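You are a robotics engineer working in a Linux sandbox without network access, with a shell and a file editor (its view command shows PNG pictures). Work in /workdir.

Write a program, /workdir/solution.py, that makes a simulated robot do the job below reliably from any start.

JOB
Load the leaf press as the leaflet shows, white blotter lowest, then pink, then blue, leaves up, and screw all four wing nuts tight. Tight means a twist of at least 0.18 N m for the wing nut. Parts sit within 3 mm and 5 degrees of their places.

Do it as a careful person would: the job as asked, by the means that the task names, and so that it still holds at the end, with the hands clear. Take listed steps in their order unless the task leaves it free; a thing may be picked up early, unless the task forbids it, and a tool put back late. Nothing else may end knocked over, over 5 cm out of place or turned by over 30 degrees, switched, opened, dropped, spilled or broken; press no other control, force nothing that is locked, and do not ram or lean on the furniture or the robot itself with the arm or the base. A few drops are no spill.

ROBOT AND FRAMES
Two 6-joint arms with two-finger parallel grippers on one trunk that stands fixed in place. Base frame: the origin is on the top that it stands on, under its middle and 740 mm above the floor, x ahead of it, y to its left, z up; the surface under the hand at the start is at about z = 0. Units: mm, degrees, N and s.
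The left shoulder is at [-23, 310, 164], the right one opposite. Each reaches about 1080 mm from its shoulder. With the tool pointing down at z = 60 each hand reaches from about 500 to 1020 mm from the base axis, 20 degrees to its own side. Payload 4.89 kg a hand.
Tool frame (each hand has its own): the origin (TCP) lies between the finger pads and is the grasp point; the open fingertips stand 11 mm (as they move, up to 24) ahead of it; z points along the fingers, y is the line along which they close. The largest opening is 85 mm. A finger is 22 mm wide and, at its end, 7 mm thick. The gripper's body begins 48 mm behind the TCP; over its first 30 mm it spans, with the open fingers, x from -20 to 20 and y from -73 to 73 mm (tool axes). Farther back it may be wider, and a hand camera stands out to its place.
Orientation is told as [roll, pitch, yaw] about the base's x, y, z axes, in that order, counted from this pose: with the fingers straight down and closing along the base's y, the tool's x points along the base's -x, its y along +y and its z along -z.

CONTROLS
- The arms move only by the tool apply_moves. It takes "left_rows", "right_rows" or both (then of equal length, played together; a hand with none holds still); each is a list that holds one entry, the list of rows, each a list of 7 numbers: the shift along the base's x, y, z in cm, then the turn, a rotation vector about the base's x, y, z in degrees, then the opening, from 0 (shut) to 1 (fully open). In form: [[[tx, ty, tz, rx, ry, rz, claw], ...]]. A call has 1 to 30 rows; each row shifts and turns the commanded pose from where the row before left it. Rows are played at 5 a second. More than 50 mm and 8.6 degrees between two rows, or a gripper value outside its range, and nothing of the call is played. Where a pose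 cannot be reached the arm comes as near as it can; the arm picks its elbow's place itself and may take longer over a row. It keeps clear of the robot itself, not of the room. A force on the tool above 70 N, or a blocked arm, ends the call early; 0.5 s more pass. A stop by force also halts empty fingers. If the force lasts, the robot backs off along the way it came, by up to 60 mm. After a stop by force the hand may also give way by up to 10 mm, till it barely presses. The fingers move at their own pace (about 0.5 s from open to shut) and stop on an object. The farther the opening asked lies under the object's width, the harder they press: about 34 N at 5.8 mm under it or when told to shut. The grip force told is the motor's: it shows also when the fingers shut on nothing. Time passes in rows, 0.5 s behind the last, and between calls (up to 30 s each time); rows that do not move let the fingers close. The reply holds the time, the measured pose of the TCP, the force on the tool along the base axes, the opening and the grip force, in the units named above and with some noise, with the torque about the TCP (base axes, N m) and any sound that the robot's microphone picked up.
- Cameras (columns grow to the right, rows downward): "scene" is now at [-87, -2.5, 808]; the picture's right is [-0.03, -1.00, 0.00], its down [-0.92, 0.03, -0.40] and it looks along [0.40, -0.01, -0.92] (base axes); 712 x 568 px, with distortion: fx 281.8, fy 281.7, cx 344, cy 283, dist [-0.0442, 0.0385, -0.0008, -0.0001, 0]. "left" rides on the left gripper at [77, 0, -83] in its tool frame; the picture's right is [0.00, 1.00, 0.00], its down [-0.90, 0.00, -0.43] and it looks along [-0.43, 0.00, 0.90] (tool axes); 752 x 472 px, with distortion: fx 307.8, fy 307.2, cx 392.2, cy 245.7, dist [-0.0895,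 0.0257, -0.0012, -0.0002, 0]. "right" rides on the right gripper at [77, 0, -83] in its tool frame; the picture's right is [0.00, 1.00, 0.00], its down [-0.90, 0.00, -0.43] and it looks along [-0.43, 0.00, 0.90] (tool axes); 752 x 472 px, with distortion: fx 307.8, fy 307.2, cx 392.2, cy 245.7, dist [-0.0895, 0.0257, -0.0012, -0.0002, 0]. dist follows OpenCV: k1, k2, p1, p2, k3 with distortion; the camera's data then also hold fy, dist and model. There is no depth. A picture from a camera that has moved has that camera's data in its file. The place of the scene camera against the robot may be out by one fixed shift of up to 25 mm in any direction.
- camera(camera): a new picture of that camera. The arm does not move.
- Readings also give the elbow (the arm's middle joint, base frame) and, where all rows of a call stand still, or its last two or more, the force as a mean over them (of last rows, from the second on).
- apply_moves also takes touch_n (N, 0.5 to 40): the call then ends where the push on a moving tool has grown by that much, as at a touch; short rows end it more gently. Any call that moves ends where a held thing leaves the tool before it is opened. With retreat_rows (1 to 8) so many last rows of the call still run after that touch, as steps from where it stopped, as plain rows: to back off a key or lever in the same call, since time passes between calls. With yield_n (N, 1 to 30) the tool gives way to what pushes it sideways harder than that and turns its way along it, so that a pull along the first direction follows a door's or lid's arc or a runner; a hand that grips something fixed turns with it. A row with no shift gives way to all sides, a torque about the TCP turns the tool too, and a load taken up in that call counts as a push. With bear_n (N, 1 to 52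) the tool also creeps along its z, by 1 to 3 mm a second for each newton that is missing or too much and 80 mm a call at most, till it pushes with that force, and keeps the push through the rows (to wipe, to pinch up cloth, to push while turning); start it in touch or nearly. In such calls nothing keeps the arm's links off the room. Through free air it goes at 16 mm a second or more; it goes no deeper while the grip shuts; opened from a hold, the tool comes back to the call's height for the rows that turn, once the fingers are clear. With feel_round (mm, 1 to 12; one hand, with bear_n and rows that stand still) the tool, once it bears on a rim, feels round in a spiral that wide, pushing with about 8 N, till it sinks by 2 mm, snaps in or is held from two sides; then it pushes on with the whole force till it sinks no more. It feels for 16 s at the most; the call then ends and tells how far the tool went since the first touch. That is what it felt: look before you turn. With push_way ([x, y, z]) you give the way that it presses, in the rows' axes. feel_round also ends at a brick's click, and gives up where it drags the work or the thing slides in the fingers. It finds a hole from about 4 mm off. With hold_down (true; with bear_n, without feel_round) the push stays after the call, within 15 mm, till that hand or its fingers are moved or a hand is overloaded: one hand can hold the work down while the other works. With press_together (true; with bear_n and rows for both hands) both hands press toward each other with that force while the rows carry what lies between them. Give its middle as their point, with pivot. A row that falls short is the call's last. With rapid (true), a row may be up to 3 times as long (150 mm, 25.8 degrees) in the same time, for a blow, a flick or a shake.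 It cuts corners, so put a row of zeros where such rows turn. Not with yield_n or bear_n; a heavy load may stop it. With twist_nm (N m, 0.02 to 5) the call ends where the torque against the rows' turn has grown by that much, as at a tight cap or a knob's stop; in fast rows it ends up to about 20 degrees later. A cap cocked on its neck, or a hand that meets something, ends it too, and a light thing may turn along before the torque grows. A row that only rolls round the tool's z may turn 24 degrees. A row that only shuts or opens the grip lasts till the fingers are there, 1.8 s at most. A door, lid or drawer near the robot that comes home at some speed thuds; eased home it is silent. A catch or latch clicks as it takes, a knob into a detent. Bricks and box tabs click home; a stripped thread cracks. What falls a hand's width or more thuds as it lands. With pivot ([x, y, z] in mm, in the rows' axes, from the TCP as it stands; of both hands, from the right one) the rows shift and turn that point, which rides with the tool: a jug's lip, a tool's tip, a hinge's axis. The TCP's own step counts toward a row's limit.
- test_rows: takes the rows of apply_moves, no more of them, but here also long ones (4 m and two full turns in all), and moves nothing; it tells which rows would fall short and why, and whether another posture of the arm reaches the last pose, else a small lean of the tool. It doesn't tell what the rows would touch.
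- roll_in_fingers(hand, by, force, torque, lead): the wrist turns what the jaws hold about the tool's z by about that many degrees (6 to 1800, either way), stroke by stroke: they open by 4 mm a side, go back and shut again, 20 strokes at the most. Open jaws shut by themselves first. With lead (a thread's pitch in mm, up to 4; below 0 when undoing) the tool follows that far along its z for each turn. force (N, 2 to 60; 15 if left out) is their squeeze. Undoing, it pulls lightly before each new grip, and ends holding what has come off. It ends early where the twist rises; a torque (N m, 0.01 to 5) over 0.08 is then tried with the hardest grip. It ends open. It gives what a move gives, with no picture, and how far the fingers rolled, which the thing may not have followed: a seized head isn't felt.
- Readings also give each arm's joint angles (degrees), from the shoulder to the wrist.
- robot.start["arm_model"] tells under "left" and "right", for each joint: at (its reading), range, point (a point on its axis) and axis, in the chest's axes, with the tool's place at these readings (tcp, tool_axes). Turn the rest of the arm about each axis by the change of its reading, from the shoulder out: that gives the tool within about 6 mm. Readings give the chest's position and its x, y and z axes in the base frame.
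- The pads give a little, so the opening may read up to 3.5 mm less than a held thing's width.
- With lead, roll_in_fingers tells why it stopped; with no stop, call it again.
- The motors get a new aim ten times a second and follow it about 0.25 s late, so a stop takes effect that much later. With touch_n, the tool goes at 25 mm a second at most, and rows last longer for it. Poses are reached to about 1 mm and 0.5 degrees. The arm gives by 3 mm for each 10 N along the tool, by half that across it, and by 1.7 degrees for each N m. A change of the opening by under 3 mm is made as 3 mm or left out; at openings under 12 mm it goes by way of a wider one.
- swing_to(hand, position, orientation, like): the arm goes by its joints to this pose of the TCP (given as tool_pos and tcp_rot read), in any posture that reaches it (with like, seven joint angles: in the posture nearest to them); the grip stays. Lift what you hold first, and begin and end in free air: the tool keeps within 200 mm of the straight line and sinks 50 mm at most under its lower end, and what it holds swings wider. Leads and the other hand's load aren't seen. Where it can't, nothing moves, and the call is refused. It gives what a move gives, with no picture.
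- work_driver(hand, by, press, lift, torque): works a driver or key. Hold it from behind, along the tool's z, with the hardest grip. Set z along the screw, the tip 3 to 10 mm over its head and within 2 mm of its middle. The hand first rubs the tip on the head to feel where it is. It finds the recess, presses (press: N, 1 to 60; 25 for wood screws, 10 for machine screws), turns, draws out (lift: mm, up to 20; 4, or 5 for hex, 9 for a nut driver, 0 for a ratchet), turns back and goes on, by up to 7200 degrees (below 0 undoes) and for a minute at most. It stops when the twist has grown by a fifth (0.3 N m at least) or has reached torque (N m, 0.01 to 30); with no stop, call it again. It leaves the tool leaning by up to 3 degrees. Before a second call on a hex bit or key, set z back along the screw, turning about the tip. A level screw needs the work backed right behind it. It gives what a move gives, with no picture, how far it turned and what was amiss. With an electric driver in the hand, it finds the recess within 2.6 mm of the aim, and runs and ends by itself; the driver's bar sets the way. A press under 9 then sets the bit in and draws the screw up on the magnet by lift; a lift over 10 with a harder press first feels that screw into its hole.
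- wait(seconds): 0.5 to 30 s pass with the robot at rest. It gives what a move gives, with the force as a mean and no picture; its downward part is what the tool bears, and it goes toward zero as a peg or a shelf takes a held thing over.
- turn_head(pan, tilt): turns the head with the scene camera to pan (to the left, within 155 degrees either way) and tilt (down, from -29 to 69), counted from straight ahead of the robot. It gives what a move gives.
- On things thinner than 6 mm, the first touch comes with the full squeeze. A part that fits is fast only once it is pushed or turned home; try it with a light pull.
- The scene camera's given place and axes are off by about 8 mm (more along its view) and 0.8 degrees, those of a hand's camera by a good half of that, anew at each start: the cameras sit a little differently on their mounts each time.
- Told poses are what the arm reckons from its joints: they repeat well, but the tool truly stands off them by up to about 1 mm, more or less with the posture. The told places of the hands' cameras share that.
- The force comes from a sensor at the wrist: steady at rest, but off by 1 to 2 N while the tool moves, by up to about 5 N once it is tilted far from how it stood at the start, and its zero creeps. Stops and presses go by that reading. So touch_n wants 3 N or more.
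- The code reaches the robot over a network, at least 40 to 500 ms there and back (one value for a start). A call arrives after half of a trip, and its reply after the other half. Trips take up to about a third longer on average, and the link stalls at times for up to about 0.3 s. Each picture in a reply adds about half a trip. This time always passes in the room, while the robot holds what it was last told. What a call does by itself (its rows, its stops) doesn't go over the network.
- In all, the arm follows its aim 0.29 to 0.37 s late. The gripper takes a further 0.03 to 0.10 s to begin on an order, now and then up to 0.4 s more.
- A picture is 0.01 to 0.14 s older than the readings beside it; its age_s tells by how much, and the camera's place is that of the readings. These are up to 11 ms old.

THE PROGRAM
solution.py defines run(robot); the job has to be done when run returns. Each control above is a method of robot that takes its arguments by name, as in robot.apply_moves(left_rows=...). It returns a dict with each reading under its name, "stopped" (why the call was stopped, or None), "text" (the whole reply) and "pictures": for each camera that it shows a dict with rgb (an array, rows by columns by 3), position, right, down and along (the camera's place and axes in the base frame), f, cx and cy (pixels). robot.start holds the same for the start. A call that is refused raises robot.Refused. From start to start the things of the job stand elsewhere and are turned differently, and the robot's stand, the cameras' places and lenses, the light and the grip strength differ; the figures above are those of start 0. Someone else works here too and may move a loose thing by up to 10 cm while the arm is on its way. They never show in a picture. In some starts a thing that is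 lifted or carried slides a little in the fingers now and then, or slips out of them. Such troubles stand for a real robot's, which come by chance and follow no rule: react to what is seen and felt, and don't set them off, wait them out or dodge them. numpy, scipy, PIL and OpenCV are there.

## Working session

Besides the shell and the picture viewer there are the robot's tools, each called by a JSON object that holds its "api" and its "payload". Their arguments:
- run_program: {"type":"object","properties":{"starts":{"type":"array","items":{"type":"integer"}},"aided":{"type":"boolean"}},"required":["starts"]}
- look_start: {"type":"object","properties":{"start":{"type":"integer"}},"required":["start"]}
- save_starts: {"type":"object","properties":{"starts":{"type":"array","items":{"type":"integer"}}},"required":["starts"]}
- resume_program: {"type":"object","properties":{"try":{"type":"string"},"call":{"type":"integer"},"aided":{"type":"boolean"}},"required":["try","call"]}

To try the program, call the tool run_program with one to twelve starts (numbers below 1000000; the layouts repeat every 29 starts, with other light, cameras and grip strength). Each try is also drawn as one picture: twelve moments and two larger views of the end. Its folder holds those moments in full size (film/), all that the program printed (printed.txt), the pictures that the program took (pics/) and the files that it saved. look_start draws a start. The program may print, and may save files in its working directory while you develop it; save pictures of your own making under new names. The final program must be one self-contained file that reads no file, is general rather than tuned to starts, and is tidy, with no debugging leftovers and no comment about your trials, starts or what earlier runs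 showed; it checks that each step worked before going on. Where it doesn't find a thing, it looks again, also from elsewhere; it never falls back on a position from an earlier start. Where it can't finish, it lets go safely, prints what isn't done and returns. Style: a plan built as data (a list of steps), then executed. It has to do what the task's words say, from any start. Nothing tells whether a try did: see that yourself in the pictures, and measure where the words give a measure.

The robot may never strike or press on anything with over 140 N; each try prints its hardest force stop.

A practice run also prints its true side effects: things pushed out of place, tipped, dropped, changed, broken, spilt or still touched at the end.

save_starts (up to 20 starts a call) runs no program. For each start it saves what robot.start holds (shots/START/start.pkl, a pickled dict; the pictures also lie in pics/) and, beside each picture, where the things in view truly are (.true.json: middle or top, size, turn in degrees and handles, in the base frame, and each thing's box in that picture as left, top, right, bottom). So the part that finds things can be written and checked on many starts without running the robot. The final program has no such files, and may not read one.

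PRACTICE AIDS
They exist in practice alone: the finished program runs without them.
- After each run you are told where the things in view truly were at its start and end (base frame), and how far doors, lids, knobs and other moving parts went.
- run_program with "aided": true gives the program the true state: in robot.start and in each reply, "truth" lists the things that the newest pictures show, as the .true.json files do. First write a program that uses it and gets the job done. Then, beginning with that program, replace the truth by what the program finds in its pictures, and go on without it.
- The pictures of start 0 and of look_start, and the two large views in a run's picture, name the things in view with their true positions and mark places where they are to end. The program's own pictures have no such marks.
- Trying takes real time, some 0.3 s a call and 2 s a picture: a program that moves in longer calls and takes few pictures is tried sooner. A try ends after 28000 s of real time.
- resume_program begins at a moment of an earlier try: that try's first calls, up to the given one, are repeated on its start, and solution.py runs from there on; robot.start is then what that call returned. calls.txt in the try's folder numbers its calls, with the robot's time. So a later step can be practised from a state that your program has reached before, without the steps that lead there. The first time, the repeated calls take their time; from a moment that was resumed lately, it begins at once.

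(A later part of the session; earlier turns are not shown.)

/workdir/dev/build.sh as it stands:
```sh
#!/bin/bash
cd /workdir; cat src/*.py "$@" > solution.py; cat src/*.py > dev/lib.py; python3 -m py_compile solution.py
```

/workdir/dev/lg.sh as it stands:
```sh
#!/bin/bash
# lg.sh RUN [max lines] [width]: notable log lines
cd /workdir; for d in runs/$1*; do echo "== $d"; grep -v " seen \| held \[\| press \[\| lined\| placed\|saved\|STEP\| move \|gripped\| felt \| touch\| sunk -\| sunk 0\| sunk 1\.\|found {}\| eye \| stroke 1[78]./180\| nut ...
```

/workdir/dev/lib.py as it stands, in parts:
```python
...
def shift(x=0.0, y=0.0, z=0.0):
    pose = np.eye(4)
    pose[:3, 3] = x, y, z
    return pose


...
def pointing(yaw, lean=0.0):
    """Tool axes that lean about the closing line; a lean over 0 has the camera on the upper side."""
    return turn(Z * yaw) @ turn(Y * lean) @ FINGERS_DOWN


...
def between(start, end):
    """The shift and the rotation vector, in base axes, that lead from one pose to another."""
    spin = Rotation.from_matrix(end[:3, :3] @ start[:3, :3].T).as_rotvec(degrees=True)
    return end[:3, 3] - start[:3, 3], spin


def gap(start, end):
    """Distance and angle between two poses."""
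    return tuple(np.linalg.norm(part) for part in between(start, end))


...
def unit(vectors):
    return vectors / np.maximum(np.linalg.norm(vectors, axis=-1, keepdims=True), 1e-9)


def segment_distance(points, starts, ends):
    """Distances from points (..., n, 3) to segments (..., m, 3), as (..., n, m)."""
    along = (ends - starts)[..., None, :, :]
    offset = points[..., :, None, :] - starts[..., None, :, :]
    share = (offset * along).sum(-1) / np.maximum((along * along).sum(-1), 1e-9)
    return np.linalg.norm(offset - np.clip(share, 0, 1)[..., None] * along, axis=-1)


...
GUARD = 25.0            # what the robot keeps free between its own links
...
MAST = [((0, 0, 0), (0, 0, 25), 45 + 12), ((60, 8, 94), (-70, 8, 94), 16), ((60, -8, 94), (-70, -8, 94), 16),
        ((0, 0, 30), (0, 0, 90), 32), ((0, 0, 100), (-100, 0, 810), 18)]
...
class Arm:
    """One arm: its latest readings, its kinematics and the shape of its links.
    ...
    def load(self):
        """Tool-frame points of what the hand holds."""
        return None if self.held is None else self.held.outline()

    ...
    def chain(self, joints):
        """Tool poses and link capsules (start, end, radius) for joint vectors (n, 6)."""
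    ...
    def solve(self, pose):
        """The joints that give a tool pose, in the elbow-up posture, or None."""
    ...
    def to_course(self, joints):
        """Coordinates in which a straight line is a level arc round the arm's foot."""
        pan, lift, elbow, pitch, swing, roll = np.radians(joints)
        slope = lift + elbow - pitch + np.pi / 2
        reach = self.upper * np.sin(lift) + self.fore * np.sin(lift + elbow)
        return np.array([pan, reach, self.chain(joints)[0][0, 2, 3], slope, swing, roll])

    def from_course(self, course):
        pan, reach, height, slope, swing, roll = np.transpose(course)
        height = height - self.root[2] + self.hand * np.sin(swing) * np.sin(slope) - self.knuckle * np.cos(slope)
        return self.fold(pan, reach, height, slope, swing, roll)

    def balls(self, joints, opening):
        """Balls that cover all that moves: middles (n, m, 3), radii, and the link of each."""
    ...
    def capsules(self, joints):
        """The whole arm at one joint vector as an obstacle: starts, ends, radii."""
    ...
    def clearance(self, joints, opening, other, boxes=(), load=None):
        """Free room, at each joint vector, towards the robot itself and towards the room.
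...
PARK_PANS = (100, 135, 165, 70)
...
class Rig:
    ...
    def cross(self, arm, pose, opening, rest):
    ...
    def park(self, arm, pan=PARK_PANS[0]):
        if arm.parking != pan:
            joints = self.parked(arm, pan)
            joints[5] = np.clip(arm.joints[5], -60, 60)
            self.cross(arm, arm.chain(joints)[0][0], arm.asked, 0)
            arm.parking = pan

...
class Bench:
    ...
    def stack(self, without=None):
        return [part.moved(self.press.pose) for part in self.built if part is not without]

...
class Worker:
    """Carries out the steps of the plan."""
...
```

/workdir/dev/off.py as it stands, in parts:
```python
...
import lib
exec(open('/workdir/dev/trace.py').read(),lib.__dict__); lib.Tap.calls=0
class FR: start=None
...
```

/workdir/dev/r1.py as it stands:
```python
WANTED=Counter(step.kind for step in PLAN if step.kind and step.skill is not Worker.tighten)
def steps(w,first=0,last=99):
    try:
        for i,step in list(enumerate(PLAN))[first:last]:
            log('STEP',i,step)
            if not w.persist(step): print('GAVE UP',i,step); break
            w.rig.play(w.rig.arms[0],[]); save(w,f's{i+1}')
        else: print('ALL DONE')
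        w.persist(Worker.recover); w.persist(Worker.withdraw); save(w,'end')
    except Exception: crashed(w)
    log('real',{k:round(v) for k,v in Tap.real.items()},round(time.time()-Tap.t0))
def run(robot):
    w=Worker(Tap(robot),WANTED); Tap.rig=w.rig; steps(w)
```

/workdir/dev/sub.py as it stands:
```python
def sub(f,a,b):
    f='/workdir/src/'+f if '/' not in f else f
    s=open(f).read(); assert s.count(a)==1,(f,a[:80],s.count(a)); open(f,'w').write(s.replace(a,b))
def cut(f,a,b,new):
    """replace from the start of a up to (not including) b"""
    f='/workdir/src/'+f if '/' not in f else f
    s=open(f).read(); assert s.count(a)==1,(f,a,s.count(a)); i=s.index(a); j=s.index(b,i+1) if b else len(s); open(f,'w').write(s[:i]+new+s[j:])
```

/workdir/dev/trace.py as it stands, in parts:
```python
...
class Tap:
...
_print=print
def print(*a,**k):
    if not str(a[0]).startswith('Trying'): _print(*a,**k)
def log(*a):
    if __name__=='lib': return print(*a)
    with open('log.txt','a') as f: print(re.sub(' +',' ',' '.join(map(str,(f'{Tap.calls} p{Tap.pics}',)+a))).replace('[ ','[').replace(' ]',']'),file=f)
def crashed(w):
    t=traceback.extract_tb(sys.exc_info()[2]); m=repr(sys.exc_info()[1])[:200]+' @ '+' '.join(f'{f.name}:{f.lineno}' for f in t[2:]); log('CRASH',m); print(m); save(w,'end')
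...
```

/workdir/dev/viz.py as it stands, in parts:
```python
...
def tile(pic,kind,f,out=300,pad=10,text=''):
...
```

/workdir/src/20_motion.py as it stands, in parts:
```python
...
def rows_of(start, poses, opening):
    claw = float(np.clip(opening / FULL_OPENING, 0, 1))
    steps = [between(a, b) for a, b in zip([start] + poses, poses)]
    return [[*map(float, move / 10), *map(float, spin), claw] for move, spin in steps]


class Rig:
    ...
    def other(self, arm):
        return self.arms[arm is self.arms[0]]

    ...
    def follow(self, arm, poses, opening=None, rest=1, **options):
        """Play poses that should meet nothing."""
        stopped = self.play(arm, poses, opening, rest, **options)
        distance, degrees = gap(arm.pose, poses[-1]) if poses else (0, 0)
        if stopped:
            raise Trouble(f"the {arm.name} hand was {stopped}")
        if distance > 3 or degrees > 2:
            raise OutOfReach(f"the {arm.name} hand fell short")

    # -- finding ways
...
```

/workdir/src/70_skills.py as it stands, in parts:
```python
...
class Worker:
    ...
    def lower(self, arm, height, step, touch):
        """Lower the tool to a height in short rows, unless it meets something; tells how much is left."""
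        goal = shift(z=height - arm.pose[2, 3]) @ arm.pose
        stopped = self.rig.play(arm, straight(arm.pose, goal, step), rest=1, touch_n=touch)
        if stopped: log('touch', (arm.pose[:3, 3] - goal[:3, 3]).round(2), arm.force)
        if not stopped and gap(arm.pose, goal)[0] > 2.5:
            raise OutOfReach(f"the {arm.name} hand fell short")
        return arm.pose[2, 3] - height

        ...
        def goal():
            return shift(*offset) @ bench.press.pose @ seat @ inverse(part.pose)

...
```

```bash
cd /workdir; dev/lg.sh 033
```

```text
== runs/033_start4
59 p22 TROUBLE the left hand fell short
128 p50 TROUBLE the left hand fell short
194 p76 TROUBLE the left hand fell short
251 p98 TROUBLE the left hand fell short
320 p126 TROUBLE the left hand fell short
386 p152 TROUBLE the left hand fell short
443 p174 TROUBLE the left hand fell short
512 p202 TROUBLE the left hand fell short
578 p228 TROUBLE the left hand fell short
635 p250 TROUBLE the left hand fell short
704 p278 TROUBLE the left hand fell short
770 p304 TROUBLE the left hand fell short
772 p304 real {'apply_moves': 483, 'camera': 223} 894
```

```bash
cd /workdir; head -12 runs/033_start4/log.txt | cut -c1-150; sed -n 52,60p runs/033_start4/calls.txt; cat > /tmp/e.py <<'EOF'
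from sub import *
sub('20_motion.py',"""        if distance > 3 or degrees > 2:
""","""        if distance > 3 or degrees > 2:
            why_short(self, arm, poses[-1])
""")
sub('70_skills.py',"""        if not stopped and gap(arm.pose, goal)[0] > 2.5:
""","""        if not stopped and gap(arm.pose, goal)[0] > 2.5:
            why_short(self.rig, arm, goal)
""")
open('/workdir/dev/trace.py','a').write('''def why_short(rig,arm,goal):
    o=rig.other(arm); q=arm.solve(goal)
    t=rig.robot.test_rows(**{arm.name+'_rows':[rows_of(arm.pose,[goal],arm.asked)]})['text']
    log('SHORT',arm.name,goal[:3,3],*between(arm.pose,goal),'q',arm.joints,'other',o.joints,'own',None if q is None else arm.clearance(np.array([q,arm.joints]),arm.opening,o.capsules(o.joints))[0],' '.join(t.split())[:330])
    with open('/workdir/dev/shorts.txt','a') as f: _print(repr((arm.name,arm.joints.tolist(),o.joints.tolist(),None if q is None else q.tolist(),arm.opening,' '.join(t.split())[:330])),file=f)
''')
EOF
dev/py /tmp/e.py; sed -i 's/^def steps(w,first=0,last=99):/ATTEMPTS=4\ndef steps(w,first=0,last=99):/' dev/r1.py; echo "ATTEMPTS=1" > /tmp/a1.py;  dev/build.sh dev/trace.py dev/r1.py /tmp/a1.py
```

```text
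0 p0 STEP 0 survey
42 p16 touch [-0.2 -0.2 5.5] [0.1 0.5 1.3]
42 p16 felt 14.104261027446562 [0.1 0.5 1.3] 12.4
43 p16 eye right [1.9 2. -0.6] [0.2 -0.3 0.5] [193.5 229.2 7.1] yaw 45.7 tilt 0.1
59 p22 TROUBLE the left hand fell short
111 p44 touch [-0.2 -0.1 5.5] [0.3 0.5 0.9]
111 p44 felt 14.400543480829313 [0.3 0.5 0.9] 11.5
112 p44 eye right [2. 1.9 -1.] [0.2 -0.3 0.5] [193.5 229.1 7.4] yaw 45.8 tilt 0.1
128 p50 TROUBLE the left hand fell short
177 p70 touch [-0.2 -0.1 5.6] [0.3 0.6 0.7]
177 p70 felt 14.302173954139796 [0.3 0.6 0.7] 12.0
178 p70 eye right [1.7 1.9 -0.6] [0.2 -0.3 0.5] [193.4 229.2 7.3] yaw 45.7 tilt 0.0
52 137.7 s apply_moves
53 137.8 s camera
54 144.4 s apply_moves
55 144.5 s camera
56 149.0 s apply_moves
57 149.0 s camera
58 155.3 s apply_moves
59 156.6 s apply_moves
60 157.9 s apply_moves
```

{"api": "run_program", "payload": {"starts": [4]}}

```text
start 4: the program ran to its end; ended at 163 s after 62 calls; force stops 0; side effects: none; picture: runs/034_start4/film.png
truly, at the start (base frame, mm): leaf press base middle [194.0, 229.0, 34.0], turned -134.0 degrees; end stop middle [293.0, 443.0, 29.0], turned -91.0 degrees; end stop middle [249.0, 420.0, 29.0], turned -91.0 degrees; ivy blotter middle [411.0, 440.0, 16.0], turned -1.0 degrees; drying card middle [425.0, -158.0, 16.0], turned 0.0 degrees; fern blotter middle [414.0, 616.0, 16.0], turned -1.0 degrees; drying card middle [425.0, 18.0, 16.0], turned 0.0 degrees; willow blotter middle [413.0, 528.0, 16.0], turned -1.0 degrees; drying card middle [425.0, -70.0, 16.0], turned 0.0 degrees; pressing plate middle [271.0, 571.0, 19.0], turned -91.0 degrees; clamp batten middle [224.0, -60.0, 12.0], turned -178.0 degrees; clamp batten middle [301.0, -134.0, 12.0], turned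 -90.0 degrees; wide washer middle [204.0, 635.0, 15.0], turned -91.0 degrees; wide washer middle [203.0, 585.0, 15.0], turned -91.0 degrees; wide washer middle [203.0, 535.0, 15.0], turned -91.0 degrees; wide washer middle [202.0, 485.0, 15.0], turned -91.0 degrees
truly, at the end (base frame, mm): leaf press base middle [194.0, 229.0, 34.0], turned -134.0 degrees; end stop middle [249.0, 420.0, 29.0], turned -91.0 degrees; ivy blotter middle [411.0, 440.0, 16.0], turned -1.0 degrees; drying card middle [425.0, -158.0, 16.0], turned 0.0 degrees; fern blotter middle [414.0, 616.0, 16.0], turned -1.0 degrees; drying card middle [425.0, 18.0, 16.0], turned 0.0 degrees; willow blotter middle [413.0, 528.0, 16.0], turned -1.0 degrees; drying card middle [425.0, -70.0, 16.0], turned 0.0 degrees; clamp batten middle [224.0, -60.0, 12.0], turned -178.0 degrees; clamp batten middle [301.0, -134.0, 12.0], turned -90.0 degrees; wide washer middle [204.0, 635.0, 15.0], turned -91.0 degrees; wing nut middle [151.0, 31.0, 7.0], turned -165.0 degrees; wing nut middle [97.0, -148.0, 7.0], turned 161.0 degrees; wing nut middle [219.0, 34.0, 13.0], turned -141.0 degrees; wing nut middle [141.0, -101.0, 7.0], turned 145.0 degrees
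GAVE UP 0 survey
```

```bash
cd /workdir; cut -c1-600 runs/034_start4/log.txt
```

```text
0 p0 STEP 0 survey
42 p16 touch [-0.3 0. 5.6] [0.5 -0.1 0.9]
42 p16 felt 14.204261027446563 [0.5 -0.1 0.9] 12.4
43 p16 eye right [1.9 1.9 -0.8] [0.2 -0.3 0.4] [193.6 229.1 7.2] yaw 45.8 tilt 0.1
60 p22 SHORT left [192.9 229.5 40.9] [-0.3 0.1 -4.7] [0. 0. 0.] q [20.2 -30.8 158.7 127.8 90.3 66.2] other [-100.1 -12.3 108. 95.7 89.9 20.6] own [2.5 6.5] left hand would fall short: row 1 (row 1: the arm would meet the robot's body; short by 5.0 mm and 0.0 degrees; no clear posture reaches the last pose from here; it does with the tool turned by [-10.0, -11.0, 0.0] degrees about the base axes)
60 p22 TROUBLE the left hand fell short
62 p22 162s saved end
62 p22 real {'apply_moves': 35, 'camera': 17, 'test_rows': 0} 68
```

```bash
cd /workdir; cat > dev/x3.py <<'EOF'
def run(robot):
    w=Worker(Tap(robot),Counter()); rig=Tap.rig=w.rig; R=np.random.default_rng(1); D=[]; t0=time.time()
    try:
        for a in rig.arms:
            o=rig.other(a); sd=np.sign(a.root[1])
            for pan in PARK_PANS:
                rig.park(o,pan); a.parking=None
                P=pointing(0); P[:3,3]=(380,sd*100,200); rig.cross(a,P,40,0); oc=o.capsules(o.joints); n=0; t1=time.time()
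                while n<330 and time.time()-t1<100:
                    own_side=R.random()<(.75 if pan==100 else .15); c=(a if own_side else o).root
                    r=R.uniform(90,380); an=R.uniform(-1.9,1.9)
                    P=pointing(R.uniform(0,360),R.choice([0,0,0,10,-10,18,-18,25,-25,32,-32,40,-40,50,58])); P[:3,3]=(c[0]+r*np.cos(an),c[1]+r*np.sin(an),R.choice([R.uniform(20,45),R.uniform(20,130)]))
                    q=a.solve(P); op=float(R.choice([19,33,43,69,85]))
                    if q is None or P[0,3]<30 or a.clearance(q,op,None)[1].min()<0: continue
                    own=a.clearance(q,op,oc)[0][0]
                    if not -22<own<22: continue
                    best=None
                    for _ in range(25):
                        S=shift(*R.normal(0,45,2),R.uniform(0,110))@P; qs=a.solve(S)
                        if qs is not None and abs(qs[5]-q[5])<60 and a.clearance(qs,op,oc)[0][0]>26: best=S; break
                    if best is None: continue
                    line=a.from_course(np.linspace(a.to_course(a.joints),a.to_course(qs),14))[1:]
                    poses=list(a.chain(line)[0])+[P]
                    try: t=robot.test_rows(**{a.name+'_rows':[rows_of(a.pose,poses,op)]})['text']
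                    except robot.Refused as e: t='REFUSED '+str(e)
                    D.append((a.name,q,o.joints.copy(),op,own,' '.join(t.split())[:260],qs)); n+=1
                log(a.name,pan,n,round(time.time()-t0)); pickle.dump(D,open('probe.pkl','wb'))
    except Exception: crashed(w)
EOF
dev/build.sh dev/trace.py dev/x3.py
```

```text
(no output)
```

{"api": "resume_program", "payload": {"try": "034_start4", "call": 0}}

```text
refused: call: 1 to 62 in that try
```

```bash
cd /workdir; cat runs/035*/log.txt | cut -c1-200; dev/py - <<'EOF'
import pickle,glob,re,collections
D=pickle.load(open(glob.glob('runs/035*/probe.pkl')[0],'rb'))
c=collections.Counter(re.sub(r'-?\d+\.\d+','#',re.sub('left|right','',d[5]))[:95] for d in D)
for k,v in c.most_common(12): print(v,k)
EOF
```

```text
cat: 'runs/035*/log.txt': No such file or directory
Traceback (most recent call last):
  File "<stdin>", line 2, in <module>
IndexError: list index out of range
```

{"api": "resume_program", "payload": {"try": "034_start4", "call": 1}}

```text
start 4: the program ran to its end; ended at 260 s after 2656 calls; force stops 0; side effects: none; picture: runs/035_start4/film.png
truly, at the start (base frame, mm): leaf press base middle [194.0, 229.0, 34.0], turned -134.0 degrees; end stop middle [293.0, 443.0, 29.0], turned -91.0 degrees; end stop middle [249.0, 420.0, 29.0], turned -91.0 degrees; ivy blotter middle [411.0, 440.0, 16.0], turned -1.0 degrees; drying card middle [425.0, -158.0, 16.0], turned 0.0 degrees; fern blotter middle [414.0, 616.0, 16.0], turned -1.0 degrees; drying card middle [425.0, 18.0, 16.0], turned 0.0 degrees; willow blotter middle [413.0, 528.0, 16.0], turned -1.0 degrees; drying card middle [425.0, -70.0, 16.0], turned 0.0 degrees; pressing plate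 middle [271.0, 571.0, 19.0], turned -91.0 degrees; clamp batten middle [224.0, -60.0, 12.0], turned -178.0 degrees; clamp batten middle [301.0, -134.0, 12.0], turned -90.0 degrees; wide washer middle [204.0, 635.0, 15.0], turned -91.0 degrees; wide washer middle [203.0, 585.0, 15.0], turned -91.0 degrees; wide washer middle [203.0, 535.0, 15.0], turned -91.0 degrees; wide washer middle [202.0, 485.0, 15.0], turned -91.0 degrees
truly, at the end (base frame, mm): leaf press base middle [194.0, 229.0, 34.0], turned -134.0 degrees; end stop middle [293.0, 443.0, 29.0], turned -91.0 degrees; ivy blotter middle [411.0, 440.0, 16.0], turned -1.0 degrees; drying card middle [425.0, -158.0, 16.0], turned 0.0 degrees; fern blotter middle [414.0, 616.0, 16.0], turned -1.0 degrees; drying card middle [425.0, 18.0, 16.0], turned 0.0 degrees; willow blotter middle [413.0, 528.0, 16.0], turned -1.0 degrees; drying card middle [425.0, -70.0, 16.0], turned 0.0 degrees; pressing plate middle [271.0, 571.0, 19.0], turned -91.0 degrees; clamp batten middle [224.0, -60.0, 12.0], turned -178.0 degrees; clamp batten middle [301.0, -134.0, 12.0], turned -90.0 degrees; wide washer middle [204.0, 635.0, 15.0], turned -91.0 degrees; wide washer middle [203.0, 585.0, 15.0], turned -91.0 degrees; wide washer middle [203.0, 535.0, 15.0], turned -91.0 degrees; wide washer middle [202.0, 485.0, 15.0], turned -91.0 degrees; wing nut middle [151.0, 31.0, 7.0], turned -165.0 degrees
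```

```bash
cd /workdir; cat runs/035*/log.txt | cut -c1-200; dev/py - <<'EOF'
import pickle,glob,re,collections
D=pickle.load(open(glob.glob('runs/035*/probe.pkl')[0],'rb'))
c=collections.Counter(re.sub(r'-?\d+\.\d+','#',re.sub('left|right','',d[5]))[:95] for d in D)
for k,v in c.most_common(12): print(v,k)
EOF
```

```text
2 p0 left 100 330 37
4 p0 left 135 330 73
6 p0 left 165 330 110
8 p0 left 70 330 149
10 p0 right 100 330 187
12 p0 right 135 330 223
14 p0 right 165 330 259
16 p0 right 70 330 295
1828 every row is in reach
664  hand would fall short: row 14 (row 14: the arm would meet the robot's body; short by # mm and 
140  hand would fall short: row 14 (row 14: the arm would meet the other arm; short by # mm and # d
5  hand would fall short: row 10, 11, 12, 13, 14 (row 10: the arm would meet the robot's body; sh
3  hand would fall short: row 11, 12, 13, 14 (row 11: the arm would meet the robot's body; short 
```

```bash
cd /workdir; cat > dev/guard.py <<'EOF'
from viz import *
import glob
D=pickle.load(open(glob.glob('runs/035*/probe.pkl')[0],'rb')); st=pickle.load(open('shots/4/start.pkl','rb')); A={n:Arm(n,st) for n in('left','right')}
G=['sh','ua','el','fa','w1','w2','w3','body','knuck','cam','camarm','box','tip','link','link2']
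O=['foot','col','sh','ua']+['o_'+n for n in 'foot col sh ua el fa w1 w2 w3 kn f1 f2 cam'.split()]+['m0','m1','m2','m3','m4']
M=[];ok=[];why=[];own=[]
for name,q,oq,op,ow,t,qs in D:
    if 'every' not in t and 'row 14 (' not in t[:45]: continue
    a=A[name]; o=A['left' if name=='right' else 'right']
    mid,rad,owner,poses,links=a.balls(q,op); mid=mid[0]
    g=np.array(list(owner[owner<9]-2)+[7]*4+[8]*5+[9,10,11,11]+([12]*3+[13]*3+[14])*4)
    S,E,R=[np.concatenate([np.array([l[i][0] if i<2 else l[i] for l in links[:4]]),o.capsules(oq)[i],np.array([m[i] for m in MAST],float)]) for i in range(3)]
    d=segment_distance(mid,S,E)-R-rad[:,None]
    m=np.array([d[g==k].min(0) for k in range(len(G))]); m[:4,:4]=999; M.append(m); ok.append('every' in t); why.append('other' in t[:80]); own.append(ow)
M=np.array(M); ok=np.array(ok); own=np.array(own); why=np.array(why)
pickle.dump((M,ok,own,G,O),open('/tmp/g.pkl','wb'))
print('now: false ok',((own>0)&~ok).sum(),'false blocked',((own<0)&ok).sum(), 'max own blocked',np.sort(own[~ok])[-8:])
lo=M[ok].min(0); hit=M<np.minimum(lo,60); ex=hit.any((1,2)); print('blocked',(~ok).sum(),'explained',ex.sum())
left=~ok
for _ in range(25):
    c=hit[left].sum(0); i,j=np.unravel_index(c.argmax(),c.shape)
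    if c.max()==0: break
    print(G[i],O[j],'lowest ok %.1f'%lo[i,j],'n',c.max(),'p1 %.1f'%np.sort(M[ok][:,i,j])[5]); left=left&~hit[:,i,j]
print('unexplained',left.sum()); import collections
ex=np.minimum(M[left],999)-np.minimum(lo,60); c=collections.defaultdict(list)
for e,m in zip(ex,M[left]): i,j=np.unravel_index(np.where(m<60,e,999).argmin(),e.shape); c[G[i],O[j]].append(round(m[i,j]))
for k,v in sorted(c.items(),key=lambda kv:-len(kv[1]))[:14]: print(k,len(v),np.percentile(v,(0,50,90,100)))
EOF
dev/py dev/guard.py
```

```text
now: false ok 124 false blocked 530 max own blocked [16.3  16.48 16.86 16.99 17.6  17.69 17.72 18.91]
blocked 804 explained 581
w1 col lowest ok 28.5 n 221 p1 30.0
link2 o_foot lowest ok 19.5 n 55 p1 25.2
link foot lowest ok 26.7 n 40 p1 31.2
knuck ua lowest ok 32.9 n 34 p1 36.1
ua m4 lowest ok 20.9 n 29 p1 25.6
tip o_foot lowest ok 14.3 n 26 p1 19.3
knuck o_ua lowest ok 29.6 n 23 p1 31.9
cam ua lowest ok 29.4 n 20 p1 35.4
knuck o_foot lowest ok 18.0 n 15 p1 28.1
w1 sh lowest ok 38.0 n 11 p1 41.4
body ua lowest ok 54.2 n 10 p1 61.5
box o_foot lowest ok 38.1 n 10 p1 45.3
link2 m0 lowest ok 1.0 n 8 p1 4.9
cam o_col lowest ok 9.7 n 7 p1 15.2
w1 o_sh lowest ok 30.5 n 6 p1 42.5
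cam o_ua lowest ok 19.6 n 6 p1 29.0
box o_ua lowest ok 25.3 n 6 p1 33.2
link ua lowest ok 43.6 n 6 p1 49.4
w2 m4 lowest ok -15.8 n 5 p1 -12.7
fa m2 lowest ok 59.8 n 4 p1 74.3
w1 foot lowest ok 77.3 n 4 p1 108.9
w3 o_col lowest ok 15.4 n 3 p1 20.7
tip o_sh lowest ok 17.4 n 3 p1 29.9
camarm o_col lowest ok 34.4 n 2 p1 40.5
box o_col lowest ok 8.6 n 2 p1 16.1
unexplained 248
('tip', 'o_foot') 34 [15.  19.  26.4 37. ]
('link2', 'o_foot') 25 [20.  25.  33.2 38. ]
('w2', 'm4') 23 [-16.   -9.    0.8   6. ]
('knuck', 'o_col') 15 [ 5.   9.  14.6 15. ]
('knuck', 'o_foot') 15 [19.  24.  29.6 33. ]
('w1', 'col') 12 [29.  29.  30.9 31. ]
('ua', 'm4') 12 [21.  23.  25.9 30. ]
('tip', 'foot') 8 [17.  25.  30.9 33. ]
('w1', 'm4') 6 [-13.  -5.   2.   4.]
('knuck', 'o_ua') 5 [30. 32. 33. 33.]
('cam', 'o_col') 5 [11. 13. 15. 15.]
('w2', 'ua') 4 [29.  31.  32.7 33. ]
('body', 'o_ua') 4 [27.  28.  32.2 34. ]
('box', 'o_col') 4 [11. 14. 15. 15.]
```

```bash
cd /workdir; cat > dev/guard2.py <<'EOF'
from viz import *
import glob
from scipy.optimize import minimize
D=[d for f in glob.glob('runs/03*/probe.pkl') for d in pickle.load(open(f,'rb'))]; st=pickle.load(open('shots/4/start.pkl','rb')); A={n:Arm(n,st) for n in('left','right')}
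D=[d for d in D if 'every' in d[5] or 'row 14 (' in d[5][:45]]
ok=np.array(['every' in d[5] for d in D]); oth=np.array(['other arm' in d[5][:80] for d in D]); op=np.array([d[3] for d in D])
def L(a,q):
    P,l=a.chain(q); return P[0],np.array([[x[0][0],x[1][0]] for x in l])
T,K=map(np.array,zip(*[L(A[d[0]],d[1]) for d in D])); To,Ko=map(np.array,zip(*[L(A['left' if d[0]=='right' else 'right'],d[2]) for d in D]))
# params: links (s0,s1 extension mm, radius) for foot col sh ua w1 w2 w3 ; hand spheres ; mast
names=['foot','col','sh','ua','el','fa','w1','w2','w3']; r0=[75,60,60,50,55,38,48,46,40]
x0=[]
for r in r0: x0+=[0,0,r+12]
H0=[(0,0,-110,50),(0,45,-65,35),(0,40,-20,25),(0,40,10,20),(83,0,-98,32),(-44,0,-105,25)]
x0+=list(np.ravel(H0)); x0+=[0.,0.,0.]+[0,0,0,25,50, 0,100,-100,810,25]; x0=np.array(x0,float)
def model(x,full=False):
    lp=x[:27].reshape(9,3); H=x[27:51].reshape(6,4); k=x[51:54]; m=x[54:]
    def caps(K):
        u=unit(K[:,:,1]-K[:,:,0]); return K[:,:,0]-lp[:,0,None]*u,K[:,:,1]+lp[:,1,None]*u
    S,E=caps(K); So,Eo=caps(Ko); R=lp[:,2]
    pts=[];rad=[]
    for i,n in((6,4),(7,4),(8,4)):
        for s in np.linspace(0,1,n): pts.append(S[:,i]+s*(E[:,i]-S[:,i])); rad.append(R[i])
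    for j,h in enumerate(H):
        for sg in((1,-1) if 1<=j<=3 else(1,)):
            p=np.tile(h[:3]*(1,sg,1),(len(T),1)); 
            if 1<=j<=3: p[:,1]+=sg*k[j-1]*(op-50)/50
            pts.append(np.einsum('nij,nj->ni',T[:,:3,:3],p)+T[:,:3,3]); rad.append(h[3])
    nb=len(rad)
    for i,n in((3,9),(5,9)):
        for s in np.linspace(0,1,n): pts.append(S[:,i]+s*(E[:,i]-S[:,i])); rad.append(R[i])
    pts=np.stack(pts,1); rad=np.array(rad)
    MS=np.array([[0,0,m[2]],[m[5],0,m[6]]]); ME=np.array([[0,0,m[3]],[m[7],0,m[8]]]); MR=np.array([m[4],m[9]])
    d1=(segment_distance(pts[:,:nb],np.concatenate([S[:,:4],So[:,:4]],1),np.concatenate([E[:,:4],Eo[:,:4]],1))-np.tile(R[:4],2)-rad[:nb,None]).reshape(len(T),-1)
    d2=(segment_distance(pts,MS,ME)-MR-rad[:,None]).reshape(len(T),-1)
    d=np.concatenate([d1,d2],1); mn=d.min(1)
    return (mn,d.argmin(1),d1.shape[1]) if full else mn-1.5*np.log(np.exp(-(d-mn[:,None])/1.5).sum(1))
sg=np.where(ok,1,-1)
x=x0.copy(); sc=np.ones(len(x)); 
for scale in(8,4,2.5):
    def res(x):
        z=np.logaddexp(0,-sg*model(x)/scale); return np.concatenate([np.sqrt(2*np.log1p(z/3)*3+1e-6),(x-x0)/25])
    x=least_squares(res,x,max_nfev=14,diff_step=None,x_scale=5).x
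    mn=model(x,True)[0]; print(scale,'false ok',((mn>0)&~ok).sum(),np.sort(mn[~ok])[[-30,-10,-3,-1]],'false blocked',((mn<0)&ok).sum(),np.sort(mn[ok])[[0,2,10,30]],flush=True)
for n,p in zip(names,x[:27].reshape(9,3)): print(n,p.round(0))
print(x[27:51].reshape(6,4).round(0),x[51:].round(0)); pickle.dump(x,open('/tmp/x.pkl','wb'))
mn,am,n1=model(x,True)
for i in np.argsort(-mn*~ok)[:10]: print(round(mn[i]),(divmod(am[i],8) if am[i]<n1 else ('m',divmod(am[i]-n1,2))),T[i,:3,3].round(),oth[i],D[i][0])
EOF
time dev/py dev/guard2.py
```

```text
8 false ok 153 [ 7.35 14.58 17.84 21.45] false blocked 54 [-17.26  -9.09  -5.62  -1.84]
4 false ok 96 [ 3.25  7.3  12.48 17.92] false blocked 54 [-17.06 -11.25  -6.13  -1.81]
2.5 false ok 94 [ 2.53  6.05 11.24 16.68] false blocked 61 [-16.69 -11.35  -5.83  -1.75]
foot [  0.   8. 120.]
col [ 0. 11. 84.]
sh [ 27. -17. 101.]
ua [  1. -11.  75.]
el [ 0.  0. 67.]
fa [-0. -1. 34.]
w1 [-15. -11.  45.]
w2 [ 14. -10.  24.]
w3 [ 5. 10. 22.]
[[  -8.    6. -127.   19.]
 [  -1.   47.  -69.    2.]
 [  -0.   35.  -35.    4.]
 [  -0.   28.   14.  -13.]
 [  77.    2.  -97.   -0.]
 [ -34.    0.  -84.    5.]] [   1.    0.   -5.    0.    0.   -0.   21.   74.   -3.   99. -144.  801.   30.]
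17 (np.int64(9), np.int64(6)) [  95. -192.   54.] True left
14 (np.int64(17), np.int64(4)) [ 93. 280.  32.] False right
11 (np.int64(8), np.int64(7)) [ 118. -125.   34.] True left
10 (np.int64(20), np.int64(6)) [ 228. -249.  103.] True left
9 (np.int64(18), np.int64(4)) [ 31. 303.  92.] False right
8 (np.int64(8), np.int64(6)) [320. 243.  41.] True right
8 (np.int64(13), np.int64(2)) [182. 294.  82.] False left
7 (np.int64(19), np.int64(2)) [232. 288.  99.] False left
6 (np.int64(3), np.int64(6)) [ 291. -490.   39.] True left
6 (np.int64(8), np.int64(7)) [ 269. -443.   29.] True left
real	3m43.329s
user	3m7.200s
sys	0m32.958s
```

```bash
cd /workdir
cat dev/plan_test.py; grep -n "clearance(\|\.way(\|\.route(\|best_parking(" src/*.py | cut -c1-170
```

```text
import sys; sys.path.insert(0,'/workdir/dev')
from viz import *
KINDS=[BASE,WHITE_BLOTTER,PINK_BLOTTER,BLUE_BLOTTER,CARD,PLATE,BATTEN,WASHER,STOP,NUT]
LAY=pickle.load(open('/workdir/dev/layouts.pkl','rb'))
class FR: pass
def seats_of(kind,x,y,z,yaw):
    return [flat(x,y,z,yaw+a) for a in (range(0,360,30) if kind.round or kind is NUT else (0,180))]
STEPS=[(STOP,*h,2,0) for h in STOP_HOLES]; z=14
for k in (WHITE_BLOTTER,CARD,PINK_BLOTTER,CARD,BLUE_BLOTTER,CARD,PLATE): STEPS.append((k,0,0,z,0)); z+=k.size[2]
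STEPS+=[(BATTEN,x,0,z,90) for x in(50,-50)]+[(WASHER,*s,z+12,0) for s in STUDS]+[(NUT,*s,z+14,0) for s in STUDS]
def world(s):
    P,A,truth,st=survey_pics(s); r=FR(); r.start=st; rig=Rig(r); b=Bench()
    for a in A.values(): a.grey=np.median([p.grey for p in P if p.arm is a][:3],0)
    for p in P: p.grey=p.table_colour(); b.chart(p)
    for k,pose,i in LAY[s]:
        kind=KINDS[k]; pose=pose.copy()
        if kind in (NUT,BATTEN):
            m=(pose@kind.middle)[:3,3]; fl=b.floor(m[None],[])[0]
            if kind is NUT:
                up=tilt_of(pose)<45; yaw=yaw_of(pose) if up else np.degrees(np.arctan2(pose[1,2],pose[0,2]))
                pose=flat(m[0],m[1],fl,yaw)@kind.rests[0 if up else 1][0]
            else: pose=flat(m[0],m[1],fl,yaw_of(pose))
        else: pose=flat(*pose[:2,3],kind.support,yaw_of(pose))
        if kind is BASE: b.press=Part(kind,pose)
        else: b.loose.append(Part(kind,pose)); b.stands+=b.loose[-1].stand()
    return rig,b
def work(s):
    cv2.setNumThreads(1)
    rig,b=world(s); pl=Planner(rig,b); out=[]; t0=time.time()
    for a in rig.arms: a.parking=100
    for kind,*at in STEPS:
        part=next(p for p in b.loose if p.kind is kind); o=kind.name.split()[-1][:2]+':'
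        for _ in range(4):
            t=time.time(); m=pl.next_move(part,seats_of(kind,*at))
            if not m: o+='FAIL(%d,%d)'%tuple(part.middle()[:2]); break
            for a in rig.arms: a.parking=None if a is m.hold.arm else 100
            o+=m.hold.arm.name[0].upper()+(str(m.hold.lean) if m.hold.lean else '')+('x' if m.hold.grip is not kind.grips[0] else '')+('g' if m.hold.grounded else '')+('[%.0fs]'%(time.time()-t) if time.time()-t>6 else '')
            if m.seated: b.built.append(Part(kind,m.target)); break
            part.pose=m.target; o+='>'
        b.loose.remove(part); out.append(o)
    return f'{s} {time.time()-t0:.0f}s '+' '.join(o if len(o)>4 else o[-1] for o in out)
if __name__=='__main__':
    import multiprocessing as mp
    with mp.Pool(2) as pool:
        for r in pool.imap(work,map(int,sys.argv[1:])): print(r,flush=True)
src/10_arm.py:171:    def clearance(self, joints, opening, other, boxes=(), load=None):
src/20_motion.py:102:            own, free, _ = arm.clearance(joints, opening, other, load=load)
src/20_motion.py:144:        over = None if any(q is None for q in joints) else self.route(arm, *joints, opening, load, other)
src/20_motion.py:162:        legs = self.way(arm, arm.pose, pose, max(opening, arm.opening), arm.load())
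src/20_motion.py:198:    def best_parking(self, arm, joints, opening):
src/20_motion.py:204:        rooms = [arm.clearance(joints, opening, other.capsules(self.parked(other, pan)))[0].min() for pan in pans]
src/20_motion.py:211:        self.park(self.other(arm), self.best_parking(arm, np.array(joints), opening)[0])
src/55_planner.py:48:        own, free, radii = arm.clearance(joints, opening, None, boxes)
src/55_planner.py:52:        own = min(own.min(), self.rig.best_parking(arm, joints, opening)[1])
src/60_looking.py:23:        if joints is None or arm.clearance(joints, FULL_OPENING, other)[0][0] < 8:
src/60_looking.py:80:                room = arm.clearance(joints, opening, other.capsules(other.joints), load=arm.load())[0][0]
```

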